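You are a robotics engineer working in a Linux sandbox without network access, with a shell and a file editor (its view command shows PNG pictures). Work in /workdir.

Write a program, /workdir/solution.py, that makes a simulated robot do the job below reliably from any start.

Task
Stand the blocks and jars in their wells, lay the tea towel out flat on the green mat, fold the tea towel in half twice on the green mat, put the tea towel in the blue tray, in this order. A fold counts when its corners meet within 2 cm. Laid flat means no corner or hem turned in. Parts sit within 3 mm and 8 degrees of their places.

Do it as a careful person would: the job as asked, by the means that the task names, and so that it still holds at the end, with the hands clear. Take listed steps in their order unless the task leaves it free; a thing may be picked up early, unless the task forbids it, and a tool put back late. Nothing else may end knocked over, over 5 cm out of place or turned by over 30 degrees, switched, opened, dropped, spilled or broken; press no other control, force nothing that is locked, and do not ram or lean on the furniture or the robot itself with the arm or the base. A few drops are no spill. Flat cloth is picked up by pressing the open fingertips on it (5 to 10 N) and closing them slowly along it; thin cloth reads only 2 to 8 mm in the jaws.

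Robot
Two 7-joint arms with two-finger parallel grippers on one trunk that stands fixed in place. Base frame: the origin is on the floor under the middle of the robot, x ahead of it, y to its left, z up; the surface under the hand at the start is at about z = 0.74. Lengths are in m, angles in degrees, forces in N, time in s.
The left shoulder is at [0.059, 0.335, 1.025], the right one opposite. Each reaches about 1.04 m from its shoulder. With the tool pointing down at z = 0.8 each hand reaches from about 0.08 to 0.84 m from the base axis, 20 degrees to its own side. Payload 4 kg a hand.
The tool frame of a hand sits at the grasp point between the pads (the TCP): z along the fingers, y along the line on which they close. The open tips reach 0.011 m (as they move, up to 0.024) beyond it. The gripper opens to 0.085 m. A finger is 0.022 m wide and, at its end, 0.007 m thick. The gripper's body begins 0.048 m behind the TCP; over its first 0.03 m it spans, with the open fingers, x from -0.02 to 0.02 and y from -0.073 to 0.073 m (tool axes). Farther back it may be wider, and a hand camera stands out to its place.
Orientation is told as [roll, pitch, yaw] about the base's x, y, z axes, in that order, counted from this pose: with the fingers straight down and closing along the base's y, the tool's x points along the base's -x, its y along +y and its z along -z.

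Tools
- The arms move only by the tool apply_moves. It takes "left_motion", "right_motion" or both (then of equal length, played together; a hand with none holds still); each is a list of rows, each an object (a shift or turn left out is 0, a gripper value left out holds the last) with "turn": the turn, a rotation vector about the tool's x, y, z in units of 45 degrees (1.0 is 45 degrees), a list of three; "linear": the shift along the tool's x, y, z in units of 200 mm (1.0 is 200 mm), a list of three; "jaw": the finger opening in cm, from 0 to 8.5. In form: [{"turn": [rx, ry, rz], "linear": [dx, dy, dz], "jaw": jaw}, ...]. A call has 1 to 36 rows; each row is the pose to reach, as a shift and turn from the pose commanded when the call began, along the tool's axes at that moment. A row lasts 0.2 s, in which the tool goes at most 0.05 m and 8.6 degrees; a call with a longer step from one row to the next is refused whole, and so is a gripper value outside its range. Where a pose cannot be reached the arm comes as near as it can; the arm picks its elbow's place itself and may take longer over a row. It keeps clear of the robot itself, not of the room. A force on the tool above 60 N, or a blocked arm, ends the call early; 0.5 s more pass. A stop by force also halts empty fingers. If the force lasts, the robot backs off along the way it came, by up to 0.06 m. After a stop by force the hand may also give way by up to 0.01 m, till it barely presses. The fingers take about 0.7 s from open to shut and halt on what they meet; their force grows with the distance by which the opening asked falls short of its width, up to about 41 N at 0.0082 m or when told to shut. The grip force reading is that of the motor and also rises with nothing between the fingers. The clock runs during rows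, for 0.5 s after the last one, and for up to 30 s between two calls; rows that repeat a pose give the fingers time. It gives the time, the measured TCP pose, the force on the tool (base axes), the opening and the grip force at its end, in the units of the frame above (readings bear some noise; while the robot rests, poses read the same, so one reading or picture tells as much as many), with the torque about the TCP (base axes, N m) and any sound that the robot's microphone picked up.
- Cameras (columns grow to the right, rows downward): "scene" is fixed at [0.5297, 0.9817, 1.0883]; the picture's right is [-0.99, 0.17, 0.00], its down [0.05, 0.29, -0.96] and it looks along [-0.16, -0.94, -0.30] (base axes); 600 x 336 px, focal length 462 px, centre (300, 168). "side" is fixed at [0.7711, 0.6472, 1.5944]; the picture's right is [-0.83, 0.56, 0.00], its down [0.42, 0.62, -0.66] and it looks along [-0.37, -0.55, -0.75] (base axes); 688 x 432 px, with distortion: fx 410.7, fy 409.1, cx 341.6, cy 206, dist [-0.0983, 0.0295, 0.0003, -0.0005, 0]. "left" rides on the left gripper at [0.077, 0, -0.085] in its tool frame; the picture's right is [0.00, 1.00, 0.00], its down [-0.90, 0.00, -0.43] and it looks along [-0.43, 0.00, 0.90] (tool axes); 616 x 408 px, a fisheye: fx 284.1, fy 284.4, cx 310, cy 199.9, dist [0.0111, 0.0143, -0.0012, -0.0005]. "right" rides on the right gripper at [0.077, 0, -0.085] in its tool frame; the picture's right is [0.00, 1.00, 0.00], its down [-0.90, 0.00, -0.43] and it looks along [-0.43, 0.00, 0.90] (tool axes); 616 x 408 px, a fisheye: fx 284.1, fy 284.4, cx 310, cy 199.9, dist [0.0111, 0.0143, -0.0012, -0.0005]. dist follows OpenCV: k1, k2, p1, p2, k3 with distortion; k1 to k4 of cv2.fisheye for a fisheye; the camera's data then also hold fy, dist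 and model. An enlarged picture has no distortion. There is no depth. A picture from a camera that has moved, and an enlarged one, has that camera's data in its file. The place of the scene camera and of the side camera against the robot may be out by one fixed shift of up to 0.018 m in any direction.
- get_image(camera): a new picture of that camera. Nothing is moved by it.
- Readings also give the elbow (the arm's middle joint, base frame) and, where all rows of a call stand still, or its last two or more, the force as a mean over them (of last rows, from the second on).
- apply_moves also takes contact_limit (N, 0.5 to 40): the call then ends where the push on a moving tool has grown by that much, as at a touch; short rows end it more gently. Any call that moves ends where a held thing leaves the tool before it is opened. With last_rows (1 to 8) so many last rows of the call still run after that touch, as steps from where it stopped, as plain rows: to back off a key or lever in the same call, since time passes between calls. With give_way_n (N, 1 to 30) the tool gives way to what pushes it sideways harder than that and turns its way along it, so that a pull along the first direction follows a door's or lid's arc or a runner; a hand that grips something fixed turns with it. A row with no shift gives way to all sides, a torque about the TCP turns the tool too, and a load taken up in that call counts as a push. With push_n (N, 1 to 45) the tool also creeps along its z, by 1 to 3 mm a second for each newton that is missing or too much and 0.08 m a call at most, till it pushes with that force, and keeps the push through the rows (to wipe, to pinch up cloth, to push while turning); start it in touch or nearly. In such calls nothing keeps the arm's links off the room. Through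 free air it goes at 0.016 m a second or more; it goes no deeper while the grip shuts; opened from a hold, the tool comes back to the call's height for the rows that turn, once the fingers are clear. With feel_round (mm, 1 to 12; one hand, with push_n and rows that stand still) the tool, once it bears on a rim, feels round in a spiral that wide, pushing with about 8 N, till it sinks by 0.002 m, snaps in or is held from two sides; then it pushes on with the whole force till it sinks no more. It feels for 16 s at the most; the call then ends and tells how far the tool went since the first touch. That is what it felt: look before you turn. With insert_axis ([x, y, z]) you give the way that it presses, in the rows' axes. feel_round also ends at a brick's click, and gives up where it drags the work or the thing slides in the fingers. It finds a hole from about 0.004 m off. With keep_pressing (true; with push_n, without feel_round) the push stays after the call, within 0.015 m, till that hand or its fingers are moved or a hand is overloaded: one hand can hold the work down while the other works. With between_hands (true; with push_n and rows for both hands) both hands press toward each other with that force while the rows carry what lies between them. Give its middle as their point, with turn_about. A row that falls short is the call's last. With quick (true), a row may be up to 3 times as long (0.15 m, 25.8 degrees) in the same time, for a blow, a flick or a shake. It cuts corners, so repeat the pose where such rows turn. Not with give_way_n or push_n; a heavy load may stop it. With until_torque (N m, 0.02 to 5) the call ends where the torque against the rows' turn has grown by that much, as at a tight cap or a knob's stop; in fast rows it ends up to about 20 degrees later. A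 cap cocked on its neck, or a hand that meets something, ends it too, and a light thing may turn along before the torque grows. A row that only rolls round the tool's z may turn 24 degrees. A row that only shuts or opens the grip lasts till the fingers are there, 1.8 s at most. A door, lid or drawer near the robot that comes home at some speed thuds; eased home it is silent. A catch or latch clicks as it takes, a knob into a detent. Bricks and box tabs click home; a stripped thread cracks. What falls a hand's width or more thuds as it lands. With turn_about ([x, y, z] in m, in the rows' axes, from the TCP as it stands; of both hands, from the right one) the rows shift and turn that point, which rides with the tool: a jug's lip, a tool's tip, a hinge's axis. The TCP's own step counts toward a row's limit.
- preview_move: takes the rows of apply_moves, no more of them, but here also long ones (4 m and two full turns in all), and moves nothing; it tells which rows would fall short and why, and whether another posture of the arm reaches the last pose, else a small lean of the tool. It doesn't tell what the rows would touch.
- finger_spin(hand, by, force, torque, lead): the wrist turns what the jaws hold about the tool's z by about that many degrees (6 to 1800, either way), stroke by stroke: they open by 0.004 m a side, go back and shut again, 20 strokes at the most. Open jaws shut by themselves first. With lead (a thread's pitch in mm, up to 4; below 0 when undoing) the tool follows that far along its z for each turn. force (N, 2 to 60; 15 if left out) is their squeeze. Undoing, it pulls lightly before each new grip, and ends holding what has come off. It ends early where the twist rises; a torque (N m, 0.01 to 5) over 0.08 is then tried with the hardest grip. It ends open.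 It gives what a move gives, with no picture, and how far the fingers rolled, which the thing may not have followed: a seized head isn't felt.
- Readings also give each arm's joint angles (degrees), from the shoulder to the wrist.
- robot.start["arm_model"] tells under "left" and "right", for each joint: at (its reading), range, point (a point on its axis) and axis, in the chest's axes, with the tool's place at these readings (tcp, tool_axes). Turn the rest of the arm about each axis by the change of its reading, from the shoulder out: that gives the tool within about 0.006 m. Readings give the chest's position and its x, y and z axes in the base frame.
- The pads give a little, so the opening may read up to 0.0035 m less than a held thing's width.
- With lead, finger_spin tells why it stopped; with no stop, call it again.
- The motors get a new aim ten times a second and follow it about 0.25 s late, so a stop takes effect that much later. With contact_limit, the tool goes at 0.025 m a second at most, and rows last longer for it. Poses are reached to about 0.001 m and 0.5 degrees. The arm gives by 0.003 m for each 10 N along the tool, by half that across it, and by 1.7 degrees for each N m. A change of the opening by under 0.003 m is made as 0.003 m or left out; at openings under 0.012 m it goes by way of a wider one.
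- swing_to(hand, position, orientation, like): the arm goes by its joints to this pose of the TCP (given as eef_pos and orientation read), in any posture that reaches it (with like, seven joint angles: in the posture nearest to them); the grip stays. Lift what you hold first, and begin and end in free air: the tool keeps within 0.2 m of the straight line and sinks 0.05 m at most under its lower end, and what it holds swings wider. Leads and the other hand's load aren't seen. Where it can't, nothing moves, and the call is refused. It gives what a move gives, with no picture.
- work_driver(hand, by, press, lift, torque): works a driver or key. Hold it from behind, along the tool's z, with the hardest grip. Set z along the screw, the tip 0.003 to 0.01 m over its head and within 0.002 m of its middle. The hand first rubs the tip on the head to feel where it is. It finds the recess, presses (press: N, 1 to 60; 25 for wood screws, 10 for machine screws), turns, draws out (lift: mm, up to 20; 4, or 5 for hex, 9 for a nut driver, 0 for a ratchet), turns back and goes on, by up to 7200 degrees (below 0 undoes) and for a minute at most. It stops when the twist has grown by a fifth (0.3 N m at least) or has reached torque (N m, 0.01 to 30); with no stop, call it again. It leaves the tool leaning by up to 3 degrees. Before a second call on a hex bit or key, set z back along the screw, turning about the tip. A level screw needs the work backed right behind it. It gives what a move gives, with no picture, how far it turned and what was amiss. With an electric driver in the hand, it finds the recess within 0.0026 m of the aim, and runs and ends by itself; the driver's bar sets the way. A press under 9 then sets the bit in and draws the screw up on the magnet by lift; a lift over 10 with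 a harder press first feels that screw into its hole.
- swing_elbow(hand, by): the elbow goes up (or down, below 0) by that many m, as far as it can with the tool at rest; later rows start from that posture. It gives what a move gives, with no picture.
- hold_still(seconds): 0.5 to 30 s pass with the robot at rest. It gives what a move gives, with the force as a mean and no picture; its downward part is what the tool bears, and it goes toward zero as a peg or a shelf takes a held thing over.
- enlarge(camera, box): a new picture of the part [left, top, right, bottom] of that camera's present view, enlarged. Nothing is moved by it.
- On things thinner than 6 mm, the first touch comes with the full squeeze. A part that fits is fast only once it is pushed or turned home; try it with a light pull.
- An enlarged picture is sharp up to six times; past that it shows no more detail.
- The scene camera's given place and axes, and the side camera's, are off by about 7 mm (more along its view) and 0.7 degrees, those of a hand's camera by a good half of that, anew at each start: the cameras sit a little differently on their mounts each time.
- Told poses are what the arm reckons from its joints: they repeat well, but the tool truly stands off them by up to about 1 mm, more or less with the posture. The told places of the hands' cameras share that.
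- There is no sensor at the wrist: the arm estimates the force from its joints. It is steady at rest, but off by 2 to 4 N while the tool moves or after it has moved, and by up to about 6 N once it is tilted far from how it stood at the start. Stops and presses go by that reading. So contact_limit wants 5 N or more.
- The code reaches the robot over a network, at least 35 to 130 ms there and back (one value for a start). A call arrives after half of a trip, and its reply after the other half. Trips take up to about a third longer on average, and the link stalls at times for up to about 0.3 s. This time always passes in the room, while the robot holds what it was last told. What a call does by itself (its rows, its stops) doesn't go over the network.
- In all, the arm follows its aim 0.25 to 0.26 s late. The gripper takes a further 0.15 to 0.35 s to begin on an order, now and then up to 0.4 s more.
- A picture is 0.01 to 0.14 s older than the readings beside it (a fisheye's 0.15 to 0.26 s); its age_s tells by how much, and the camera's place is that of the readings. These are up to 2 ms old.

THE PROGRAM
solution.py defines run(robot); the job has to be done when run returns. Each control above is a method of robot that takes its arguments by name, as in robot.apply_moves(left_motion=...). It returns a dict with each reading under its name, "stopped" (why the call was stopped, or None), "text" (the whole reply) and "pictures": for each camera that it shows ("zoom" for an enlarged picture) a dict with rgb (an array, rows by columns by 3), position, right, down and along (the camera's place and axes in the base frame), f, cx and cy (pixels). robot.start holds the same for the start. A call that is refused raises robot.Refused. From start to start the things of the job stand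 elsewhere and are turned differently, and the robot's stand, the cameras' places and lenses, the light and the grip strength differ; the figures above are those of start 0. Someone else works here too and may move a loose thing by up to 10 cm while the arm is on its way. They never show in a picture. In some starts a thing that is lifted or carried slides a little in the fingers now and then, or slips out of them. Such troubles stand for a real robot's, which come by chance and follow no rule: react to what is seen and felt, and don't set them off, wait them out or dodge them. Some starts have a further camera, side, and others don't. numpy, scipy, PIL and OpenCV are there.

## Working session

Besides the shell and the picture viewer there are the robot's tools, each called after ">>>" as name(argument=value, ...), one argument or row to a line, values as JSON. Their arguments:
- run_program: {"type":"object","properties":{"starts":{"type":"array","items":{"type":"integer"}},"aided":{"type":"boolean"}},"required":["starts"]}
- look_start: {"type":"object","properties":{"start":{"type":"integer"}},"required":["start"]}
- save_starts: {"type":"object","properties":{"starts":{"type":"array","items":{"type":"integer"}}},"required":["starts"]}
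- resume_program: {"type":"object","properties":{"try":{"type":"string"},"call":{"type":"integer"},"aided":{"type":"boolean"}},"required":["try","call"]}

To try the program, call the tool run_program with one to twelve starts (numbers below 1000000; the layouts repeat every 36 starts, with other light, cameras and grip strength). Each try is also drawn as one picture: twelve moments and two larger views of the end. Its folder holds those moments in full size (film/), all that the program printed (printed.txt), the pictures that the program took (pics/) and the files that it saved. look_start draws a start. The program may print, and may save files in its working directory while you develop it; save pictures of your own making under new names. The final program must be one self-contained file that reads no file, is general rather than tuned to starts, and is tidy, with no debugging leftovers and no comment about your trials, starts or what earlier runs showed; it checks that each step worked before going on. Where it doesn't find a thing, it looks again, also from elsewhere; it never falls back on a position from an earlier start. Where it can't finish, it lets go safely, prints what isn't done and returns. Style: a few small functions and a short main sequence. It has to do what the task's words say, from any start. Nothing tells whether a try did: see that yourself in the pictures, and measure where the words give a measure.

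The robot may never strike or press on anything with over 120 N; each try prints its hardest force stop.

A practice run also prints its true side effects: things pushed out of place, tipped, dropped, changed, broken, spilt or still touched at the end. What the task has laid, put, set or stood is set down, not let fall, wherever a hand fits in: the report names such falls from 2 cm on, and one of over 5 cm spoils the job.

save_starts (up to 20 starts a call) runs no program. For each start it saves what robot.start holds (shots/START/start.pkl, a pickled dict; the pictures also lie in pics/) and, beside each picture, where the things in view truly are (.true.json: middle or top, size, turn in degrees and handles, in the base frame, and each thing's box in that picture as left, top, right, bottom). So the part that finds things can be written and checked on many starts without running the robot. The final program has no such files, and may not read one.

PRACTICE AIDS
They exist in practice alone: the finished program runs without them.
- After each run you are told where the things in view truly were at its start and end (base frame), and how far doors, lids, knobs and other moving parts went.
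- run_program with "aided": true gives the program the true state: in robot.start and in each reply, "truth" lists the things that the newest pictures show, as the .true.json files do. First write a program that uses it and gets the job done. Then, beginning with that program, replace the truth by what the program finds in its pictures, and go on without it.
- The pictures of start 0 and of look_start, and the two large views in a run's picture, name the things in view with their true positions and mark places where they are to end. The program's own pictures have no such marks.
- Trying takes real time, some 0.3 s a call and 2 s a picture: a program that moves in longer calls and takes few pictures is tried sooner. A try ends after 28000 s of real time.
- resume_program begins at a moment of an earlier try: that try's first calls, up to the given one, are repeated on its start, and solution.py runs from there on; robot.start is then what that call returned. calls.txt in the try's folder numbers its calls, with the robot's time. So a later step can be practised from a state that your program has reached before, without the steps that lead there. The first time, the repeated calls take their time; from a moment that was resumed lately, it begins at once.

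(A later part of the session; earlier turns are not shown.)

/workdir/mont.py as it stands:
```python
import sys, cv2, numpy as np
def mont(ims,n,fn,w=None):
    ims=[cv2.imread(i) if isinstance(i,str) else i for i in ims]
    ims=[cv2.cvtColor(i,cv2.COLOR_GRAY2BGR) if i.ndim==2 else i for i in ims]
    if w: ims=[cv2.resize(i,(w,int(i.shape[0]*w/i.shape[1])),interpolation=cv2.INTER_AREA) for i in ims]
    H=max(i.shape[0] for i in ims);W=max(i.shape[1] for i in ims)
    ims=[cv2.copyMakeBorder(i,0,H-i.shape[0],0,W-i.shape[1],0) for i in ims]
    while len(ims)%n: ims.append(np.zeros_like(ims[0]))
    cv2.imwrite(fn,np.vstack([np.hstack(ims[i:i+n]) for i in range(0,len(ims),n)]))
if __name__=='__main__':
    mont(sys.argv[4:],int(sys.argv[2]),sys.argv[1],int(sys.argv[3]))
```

```bash
cd /workdir; grep -v "^#" runs/020_start0/log.txt | grep -v "^survey" | cut -c1-150; grep -n -B8 -A1 "TROUBLE" runs/020_start0/log.txt | head -24 | cut -c1-200
```

```text
CAL [0.2116, 0.0075, 0.3905] [0.005, -0.0032, -0.0038, 0.5018, 0.0704, -0.0227] 0.0003
loose 42 round tilt 2 sc 0.49 | round tilt 0 d [-1.3, -0.2, 1.3] yaw 10.5
PLAN round block 30 (-178, [0.0, -0.0]) (-152, [-0.0, 0.0])
hover 45 round tilt 0 sc 0.43 | round tilt 0 d [-1.1, 0.4, 0.0] yaw 11.2
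lowered [0.3313, 0.159, 0.0264] [0.2, -0.1, 0.3]
TROUBLE the round block is not in the fingers
loose 63 oblon tilt 2 sc 0.50 | oblon tilt 0 d [-0.8, -0.2, 1.4] yaw -0.0
PLAN oblong block 30 (-172, [-0.0, -0.0]) (-180, [-0.0, 0.0])
hover 66 oblon tilt 0 sc 0.46 | oblon tilt 0 d [-0.9, 0.1, 0.1] yaw -0.3
lowered [-0.0707, -0.3313, 0.418] [-0.9, -0.5, -0.1]
TROUBLE the oblong block is not in the fingers
loose 84 six-s tilt 1 sc 0.48 | six-s tilt 0 d [-1.5, 0.1, 1.0] yaw -0.1
PLAN six-sided block 30 (-150, [-0.0, 0.0]) (-162, [-0.0, 0.0])
hover 87 six-s tilt 0 sc 0.37 | six-s tilt 0 d [-1.3, -0.1, 0.0] yaw 0.3
lowered [0.6201, 0.2892, -0.179] [-1.4, -1.4, 4.7]
TROUBLE the six-sided block is not in the fingers
loose 105 ink j tilt 5 sc 0.48 | ink j tilt 0 d [0.2, 0.6, 0.1] yaw -12.9
PLAN ink jar 30 (-153, [0.0, 0.0]) (-176, [-0.0, 0.0])
hover 108 ink j tilt 0 sc 0.63 | ink j tilt 0 d [-0.9, 0.0, -0.1] yaw 13.9
held 113 ink j tilt 2 sc 0.52 | ink j tilt 0 d [-1.4, -0.1, -0.6] yaw -11.7 | slid [-0.4, 0.2, 1.0] [0.2, -2.4, -4.5]
holder [-0.3072, -0.9368, 0.0008] -0.0625 0.4622
lowered [-0.6531, -0.274, 9.2915] [1.8, 0.7, 1.7]
held 118 ink j tilt 0 sc 0.50 | ink j tilt 2 d [-1.1, 0.2, -0.3] yaw -13.1 | slid [0.6, -0.4, -0.7] [0.1, -0.2, 1.1]
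holder [1.1609, 1.1499, 0.0012] 0.0117 0.6078
lowered [0.0383, 0.6507, 10.1034] [-0.2, -0.6, 0.6]
loose 133 squar tilt 1 sc 0.47 | squar tilt 0 d [-1.2, -0.6, 1.2] yaw -0.1
PLAN square block 30 (-165, [-0.0, -0.0]) (-152, [-0.0, 0.0])
hover 136 squar tilt 0 sc 0.36 | squar tilt 0 d [-1.7, 0.2, 0.0] yaw -0.1
held 141 squar tilt 4 sc 0.45 | squar tilt 0 d [-2.3, -0.1, -0.1] yaw -0.7 | slid [-2.4, -0.1, 0.0] [0.4, 4.3, 2.2]
holder [-1.2516, -1.6281, 0.0036] 0.0484 0.5564
lowered [0.5225, 0.0622, 11.8441] [-0.2, -0.5, 2.5]
held 146 squar tilt 1 sc 0.46 | squar tilt 4 d [-4.5, -1.6, -3.5] yaw -1.0 | slid [-2.0, -0.4, 3.9] [0.0, 1.0, 0.1]
holder [0.2511, 1.0807, 0.004] -0.091 0.7322
lowered [-0.5368, -0.6812, 9.2503] [-0.4, -0.6, 2.0]
loose 161 three tilt 1 sc 0.48 | three tilt 0 d [-1.4, 0.3, 2.3] yaw 0.1
PLAN three-sided block 30 (-165, [-0.0, -0.0]) (-216, [-0.0, -0.0])
hover 164 three tilt 0 sc 0.43 | three tilt 0 d [-2.2, 0.2, 0.0] yaw -0.1
held 169 three tilt 2 sc 0.48 | three tilt 0 d [-2.4, 1.0, 0.7] yaw -0.5 | slid [-0.8, 0.2, -1.3] [-0.3, 2.1, 0.4]
holder [0.8617, -0.3954, 0.0017] -0.1281 0.5444
lowered [-0.4894, 0.1603, 0.6144] [0.3, 0.8, 1.6]
loose 183 ink j tilt 14 sc 0.44 | ink j tilt 0 d [-5.4, -1.4, 0.5] yaw -1.2
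PLAN ink jar 30 (-166, [-14.0, -3.0]) (-165, [-0.0, -0.0])
hover 186 ink j tilt 14 sc 0.44 | ink j tilt 0 d [-3.7, -0.3, 2.3] yaw -0.3
held 191 ink j tilt 13 sc 0.48 | ink j tilt 14 d [-2.5, -0.4, -1.9] yaw 1.1 | slid [-1.0, 0.3, 3.4] [0.0, 12.9, -1.6]
holder [-0.1222, -0.1724, 0.0001] -0.0027 0.5454
lowered [-0.9328, -0.0996, -2.1005] [-2.5, -2.9, 4.0]
loose 213 round tilt 3 sc 0.49 | round tilt 0 d [-1.0, -0.1, 1.0] yaw 1.8
PLAN round block 30 (-175, [-0.0, 0.0]) (-148, [-0.0, -0.0])
hover 216 round tilt 0 sc 0.41 | round tilt 0 d [-1.0, 0.6, 0.0] yaw 2.9
lowered [-0.9892, 0.3867, 0.6019] [1.5, -0.5, 0.8]
TROUBLE the round block is not in the fingers
loose 234 oblon tilt 0 sc 0.49 | oblon tilt 0 d [-0.8, 0.3, 1.3] yaw 0.1
PLAN oblong block 30 (-168, [-0.0, -0.0]) (-176, [-0.0, -0.0])
hover 237 oblon tilt 0 sc 0.44 | oblon tilt 0 d [-0.5, -0.0, 0.1] yaw 0.1
held 242 oblon tilt 4 sc 0.42 | oblon tilt 1 d [-2.9, -0.5, -2.2] yaw 1.4 | slid [-3.6, 0.1, 1.6] [0.3, 3.8, -1.1]
holder [0.8195, 0.7237, 0.0014] 0.8144 0.5333
lowered [-0.9596, -0.0378, 10.6291] [-0.2, -0.8, 1.3]
held 247 oblon tilt 1 sc 0.46 | oblon tilt 3 d [-3.9, 0.2, -3.1] yaw 1.5 | slid [-0.5, -0.2, 1.8] [0.4, 1.0, 0.2]
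holder [0.243, -0.2339, 0.0015] -0.1527 0.6344
lowered [-0.3077, 0.3635, 9.1664] [0.9, -0.4, 2.5]
loose 262 six-s tilt 1 sc 0.47 | six-s tilt 0 d [-1.0, 0.1, 1.2] yaw -0.3
PLAN six-sided block 30 (-158, [-0.0, 0.0]) (-170, [-0.0, -0.0])
hover 265 six-s tilt 0 sc 0.39 | six-s tilt 0 d [-0.9, -0.4, 0.1] yaw -0.6
held 270 six-s tilt 1 sc 0.48 | six-s tilt 0 d [-0.7, -0.1, 0.8] yaw 0.1 | slid [0.4, -0.1, -1.5] [0.3, -0.3, -0.2]
holder [-0.745, 0.3315, 0.0006] 0.2261 0.323
lowered [-0.0262, -0.569, 0.2917] [-1.8, -0.7, 6.0]
Traceback (most recent call last):
  File "solution.py", line 1575, in run
    PartsWork(arms,eye,mat).fill_wells()
    ~~~~~~~~~~~~~~~~~~~~~~~~~~~~~~~~~~^^
  File "solution.py", line 1078, in fill_wells
    raise Trouble("not in a well: " + ", ".join(kind.name for kind, _ in self.empty))
<run_path>.Trouble: not in a well: round block

60-# 49 mv 4s 140.1 l [0.4763 0.3609 0.8067] [0.4 -0.3 -178.1] F[0.9 -0.5 1.1] w0.0160 g42 e[0.3 0.35 1.37]  
61-# 50 mv 2s 140.9 l [0.4749 0.3611 0.8053] [-0.1 -0.2 -177.6] F[1.4 -1.3 0.1] w0.0160 g41 e[0.3 0.35 1.37]  
62-# 51 mv 1s 141.8 l [0.4766 0.361 0.8039] [0.0 0.3 -177.6] F[0.1 -0.7 -0.3] w0.0160 g41 e[0.3 0.35 1.37]  
63-# 52 mv 3s 144.0 l [0.4759 0.3613 0.7949] [0.0 0.3 -177.6] F[0.2 -0.1 0.3] w0.0160 g41 e[0.3 0.35 1.37] stopped in row 7 (left hand): the force on the tool changed by as much 
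64-lowered [0.3313, 0.159, 0.0264] [0.2, -0.1, 0.3]
65-# 53 mv 1s 144.9 l [0.4755 0.3613 0.796] [0.0 0.3 -177.6] F[-0.5 -0.3 -0.3] w0.0160 g41 e[0.3 0.35 1.37]  
66-# 54 mv 1s 146.3 l [0.4756 0.3613 0.796] [-0.1 -0.2 -177.6] F[-1.0 0.4 -0.7] w0.0295 g0 e[0.3 0.35 1.37]  
67-# 55 mv 1s 147.5 l [0.4752 0.3615 0.8264] [-0.1 -0.2 -177.6] F[-0.4 1.2 -2.9] w0.0295 g0 e[0.28 0.35 1.38]  
68:TROUBLE the round block is not in the fingers
69-# 56 mv 2s 148.6 l [0.4757 0.3612 0.9003] [-0.1 -0.1 -177.6] F[-0.1 -0.1 0.6] w0.0295 g0 e[0.23 0.35 1.41]  
--
86-# 70 mv 2s 182.8 l [0.4718 0.4452 0.8071] [0.3 0.3 -171.9] F[0.5 -0.6 0.3] w0.0160 g42 e[0.29 0.4 1.37]  
87-# 71 mv 1s 183.7 l [0.4717 0.4452 0.8047] [-0.4 -0.1 -171.9] F[-0.7 -1.0 0.7] w0.0160 g41 e[0.29 0.4 1.37]  
88-# 72 mv 1s 184.5 l [0.4726 0.4449 0.8034] [0.1 -0.2 -171.9] F[-1.4 -0.8 -0.1] w0.0160 g41 e[0.3 0.4 1.37]  
89-# 73 mv 5s 186.8 l [0.4717 0.4449 0.7953] [0.3 0.2 -171.9] F[-0.9 -0.5 -0.1] w0.0160 g40 e[0.3 0.4 1.36] stopped in row 6 (left hand): the force on the tool changed by as much 
90-lowered [-0.0707, -0.3313, 0.418] [-0.9, -0.5, -0.1]
91-# 74 mv 2s 187.7 l [0.4715 0.4448 0.7963] [0.3 0.2 -171.9] F[-0.2 -0.7 -1.4] w0.0160 g40 e[0.3 0.4 1.36]  
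92-# 75 mv 2s 189.1 l [0.4716 0.4448 0.7964] [0.3 0.2 -171.9] F[-0.2 -0.7 -1.2] w0.0295 g0 e[0.3 0.4 1.36]  
93-# 76 mv 1s 190.3 l [0.4714 0.4453 0.8259] [0.3 0.3 -171.9] F[0.4 0.3 -0.6] w0.0295 g0 e[0.28 0.39 1.38]  
94:TROUBLE the oblong block is not in the fingers
95-# 77 mv 1s 191.4 l [0.4711 0.4449 0.9004] [0.2 0.3 -171.9] F[0.1 -1.6 -0.6] w0.0295 g0 e[0.23 0.38 1.4]  
--
112-# 91 mv 3s 227.4 l [0.462 0.5067 0.8068] [-0.1 -0.1 -149.9] F[0.1 -0.4 1.9] w0.0160 g40 e[0.29 0.43 1.36]  
113-# 92 mv 1s 228.2 l [0.4613 0.5072 0.805] [-0.1 -0.1 -150.0] F[0.5 -0.5 1.2] w0.0160 g41 e[0.29 0.43 1.36]  
```

```bash
cd /workdir; R=runs/020_start0; python3 mont.py v/m.png 3 616 $R/p141_held.jpg $R/p146_held.jpg $R/p169_held.jpg $R/p242_held.jpg $R/p191_held.jpg $R/p270_held.jpg; sed -n '/^# 141/,/^# 153/p' $R/log.txt | cut -c1-330; grep -h "felt\|feel" -A0 $R/calls.txt | head -3
```

```text
# 141 enlarge 2s    
held 141 squar tilt 4 sc 0.45 | squar tilt 0 d [-2.3, -0.1, -0.1] yaw -0.7 | slid [-2.4, -0.1, 0.0] [0.4, 4.3, 2.2]
holder [-1.2516, -1.6281, 0.0036] 0.0484 0.5564
# 142 mv 1s 328.0 l [0.5515 0.4447 0.8166] [0.7 -4.2 -150.4] F[0.8 0.7 2.0] w0.0155 g41 e[0.34 0.4 1.33]  
# 143 mv 1s 328.9 l [0.5513 0.4459 0.8148] [0.5 -4.3 -150.4] F[0.3 -0.5 1.5] w0.0155 g41 e[0.34 0.4 1.33]  
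# 144 mv 2s 330.4 l [0.5523 0.4454 0.8132] [0.5 -4.3 -150.4] F[-0.2 -0.5 2.5] w0.0155 g40 e[0.34 0.4 1.33] stopped in row 5 (left hand): the force on the tool changed by as much 
lowered [0.5225, 0.0622, 11.8441] [-0.2, -0.5, 2.5]
# 145 mv 1s 331.4 l [0.5516 0.4459 0.8276] [0.5 -4.2 -150.4] F[-0.5 -0.5 -0.1] w0.0155 g41 e[0.33 0.4 1.34]  
# 146 enlarge 2s    
held 146 squar tilt 1 sc 0.46 | squar tilt 4 d [-4.5, -1.6, -3.5] yaw -1.0 | slid [-2.0, -0.4, 3.9] [0.0, 1.0, 0.1]
holder [0.2511, 1.0807, 0.004] -0.091 0.7322
# 147 mv 1s 332.7 l [0.554 0.4478 0.8193] [0.9 -5.1 -150.8] F[-0.9 -0.4 1.1] w0.0155 g41 e[0.34 0.4 1.33]  
# 148 mv 2s 333.5 l [0.5547 0.4473 0.8192] [0.5 -5.4 -150.3] F[-0.2 -0.7 -0.2] w0.0155 g40 e[0.34 0.4 1.33]  
# 149 mv 3s 335.3 l [0.554 0.4469 0.8142] [0.5 -5.4 -150.3] F[-0.4 -0.6 2.0] w0.0155 g41 e[0.35 0.4 1.32] stopped in row 5 (left hand): the force on the tool changed by as much 
lowered [-0.5368, -0.6812, 9.2503] [-0.4, -0.6, 2.0]
# 150 mv 18s 347.4 l [0.5454 0.4423 0.8081] [1.2 -5.1 -152.3] F[0.5 -0.8 2.1] w0.0155 g41 e[0.34 0.4 1.33] stopped in row 2 (left hand): it sank and bears again, or is held from 
# 151 mv 1s 348.2 l [0.5452 0.4423 0.809] [1.2 -5.1 -152.3] F[0.8 -1.2 -0.4] w0.0155 g41 e[0.34 0.4 1.33]  
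# 152 mv 1s 349.7 l [0.5453 0.4423 0.8091] [1.2 -5.1 -152.3] F[0.8 -1.2 -0.1] w0.0300 g0 e[0.34 0.4 1.33]  
# 153 mv 1s 350.8 l [0.5477 0.4445 0.8387] [1.2 -5.0 -152.3] F[-1.0 -1.2 -1.2] w0.0300 g0 e[0.33 0.4 1.34]  
```

View /workdir/v/m.png

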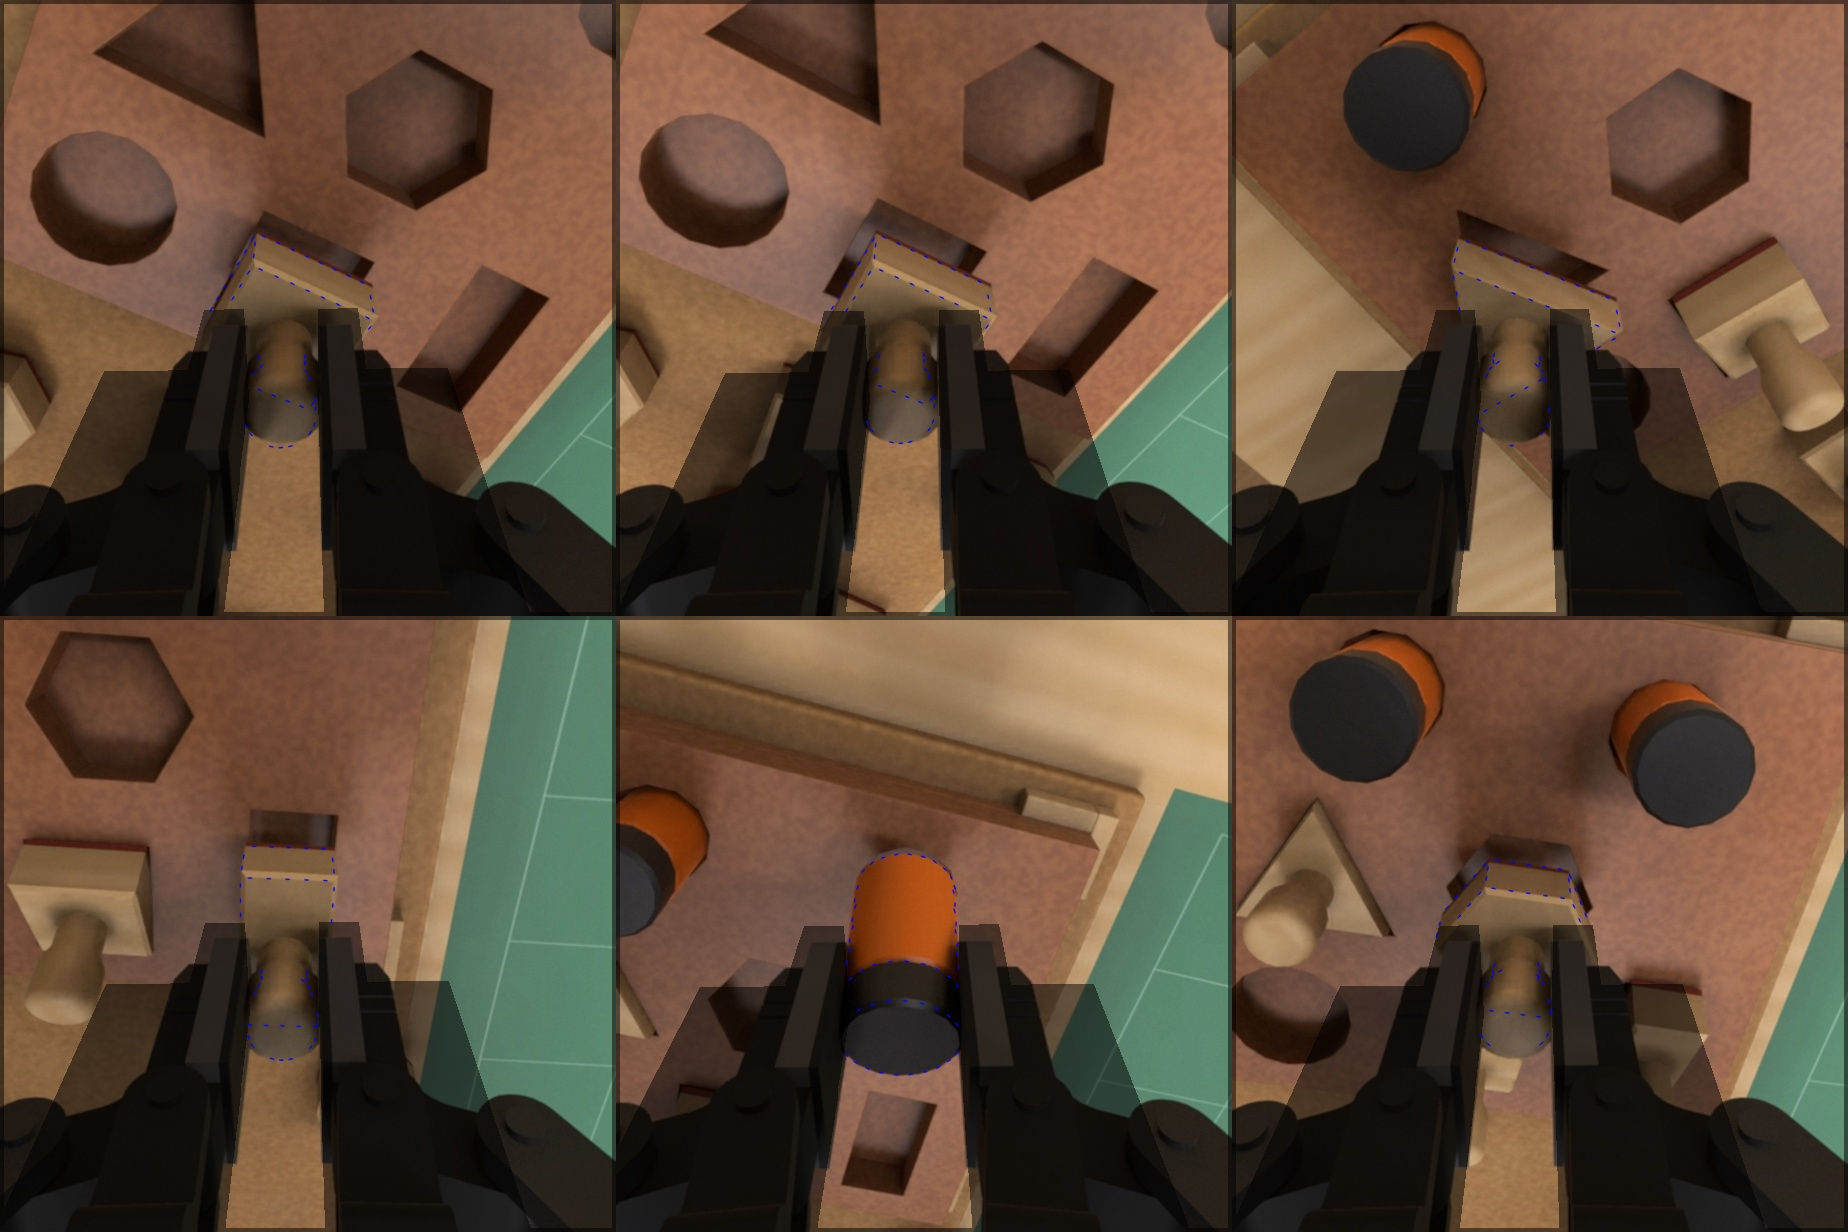

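```bash
cd /workdir; for s in 5 21 1; do echo "-- $s"; grep -v "^#" runs/020_start$s/log.txt | grep -A4 -B1 "PLAN.* 110\|PLAN.* 65\|PLAN three.*(.*18\|PLAN squ.*\[[2-4][0-9]" | cut -c1-150; grep -B1 TROUBLE runs/020_start$s/log.txt | grep short | cut -c1-400;  grep "short" runs/020_start$s/log.txt | cut -c1-400; done; ls runs/020_start5/*.jpg | tr '\n' ' ' | sed 's#runs/020_start5/##g'
```

```text
-- 5
loose 186 three tilt 87 sc 0.37 | three tilt 90 d [-0.5, -1.5, -0.3] yaw 11.7
PLAN three-sided block 65 (-280, [7.0, 42.0]) (-211, [39.0, -23.0])
hover 189 three tilt 87 sc 0.31 | three tilt 90 d [-2.9, -4.2, 1.2] yaw 11.8
lowered [0.3871, -0.511, -0.2019] [0.7, -2.6, 2.7]
TROUBLE the arm did not arrive (fell short)
survey 211 three tilt 91 sc 0.55 | three tilt 90 d [0.1, -2.6, -1.3] yaw -1.6
--
loose 247 three tilt 87 sc 0.36 | three tilt 90 d [0.2, -0.8, -0.2] yaw 6.4
PLAN three-sided block 65 (-284, [10.0, 41.0]) (-212, [38.0, -24.0])
hover 250 three tilt 87 sc 0.28 | three tilt 90 d [-1.9, -3.9, 1.6] yaw 3.1
lowered [-0.3272, -0.1473, -1.4792] [-0.9, -2.9, 6.5]
TROUBLE the arm did not arrive (fell short)
Traceback (most recent call last):
TROUBLE the arm did not arrive (fell short)
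TROUBLE the arm did not arrive (fell short)
# 193 mv 5s 429.3 l [0.3203 0.3284 0.8651] [-21.1 -18.9 104.5] F[1.2 -1.6 2.0] w0.0151 g31 e[0.17 0.3 1.43]  ['left hand out of reach, approached as far as the arm can: row 9 (row 9: joint 4 at its end (1 is at the shoulder); short by 0.012 m and 7.0 degrees)']
# 194 mv 2s 430.2 l [0.3199 0.3298 0.8652] [-21.5 -18.7 104.5] F[2.1 -1.7 0.8] w0.0151 g32 e[0.17 0.31 1.43]  ['left hand out of reach, approached as far as the arm can: row 1 (row 1: joint 4 at its end (1 is at the shoulder); short by 0.014 m and 7.0 degrees)']
TROUBLE the arm did not arrive (fell short)
# 254 mv 7s 552.8 l [0.3171 0.3267 0.8649] [-19.9 -22.1 99.3] F[0.8 -1.9 1.4] w0.0151 g31 e[0.17 0.29 1.43]  ['left hand out of reach, approached as far as the arm can: row 8 (row 8: joint 4 at its end (1 is at the shoulder); short by 0.005 m and 3.0 degrees)']
# 255 mv 1s 553.6 l [0.3178 0.3274 0.865] [-20.3 -21.5 99.9] F[0.8 -1.5 1.4] w0.0151 g32 e[0.18 0.31 1.43]  ['left hand out of reach, approached as far as the arm can: row 1 (row 1: joint 4 at its end (1 is at the shoulder); short by 0.013 m and 7.0 degrees)']
TROUBLE the arm did not arrive (fell short)
-- 21
loose 173 ink j tilt 88 sc 0.51 | ink j tilt 90 d [-0.7, 0.2, -1.5] yaw -0.2
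PLAN ink jar 65 (-92, [-1.0, -33.0]) (-174, [55.0, 5.0])
hover 176 ink j tilt 88 sc 0.53 | ink j tilt 90 d [0.1, 3.9, 0.9] yaw 0.8
held 181 ink j tilt 1 sc 0.40 | ink j tilt 3 d [-0.3, -0.9, 0.9] yaw 1.9 | slid [-1.9, 0.7, 2.6] [0.0, -1.2, 0.4]
lowered [-0.3364, 0.4145, 0.4665] [-1.7, -1.3, -1.6]
loose 195 ink j tilt 1 sc 0.55 | ink j tilt 0 d [-0.3, 0.1, -1.0] yaw -2.9
-- 1
loose 176 squar tilt 34 sc 0.47 | squar tilt 34 d [-1.0, -0.2, 0.9] yaw -0.6
PLAN square block 30 (-75, [38.0, -8.0]) (-179, [-20.0, -0.0])
hover 179 squar tilt 34 sc 0.34 | squar tilt 34 d [-0.6, -1.7, 1.1] yaw -0.2
lowered [-0.5742, -0.1874, -0.0545] [-3.0, 0.2, 1.0]
TROUBLE the square block is not in the fingers
survey 199 round tilt 1 sc 0.54 | round tilt 0 d [0.1, -0.2, 0.3] yaw 9.8
p036_survey.jpg p042_loose.jpg p045_hover.jpg p050_held.jpg p064_loose.jpg p067_hover.jpg p072_held.jpg p077_held.jpg p092_loose.jpg p095_hover.jpg p100_held.jpg p105_held.jpg p119_loose.jpg p122_hover.jpg p127_held.jpg p141_loose.jpg p144_hover.jpg p149_held.jpg p163_loose.jpg p166_hover.jpg p186_loose.jpg p189_hover.jpg p211_survey.jpg p217_loose.jpg p220_hover.jpg p225_held.jpg p230_held.jpg p247_loose.jpg p250_hover.jpg 
```

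```bash
cd /workdir; R=runs/020_start5; python3 - <<'F'
import cv2,numpy as np
from mont import mont
R='runs/020_start5/'
a=cv2.imread(R+'p186_loose.jpg'); b=cv2.imread(R+'p189_hover.jpg'); c=cv2.imread('runs/020_start0/p183_loose.jpg')
cr=lambda im,k: cv2.resize(im[130:486,616*k+130:616*k+486],(616,616),interpolation=cv2.INTER_CUBIC)
mont([cr(a,0),cr(a,1),b,cr(c,0),cr(c,1),cr(c,2)],3,'v/m.png')
F
ls runs/020_start5/pics | head -5; ls runs/020_start5/pics | wc -l
```

```text
000_left.json
000_left.png
000_right.json
000_right.png
000_scene.json
138
```

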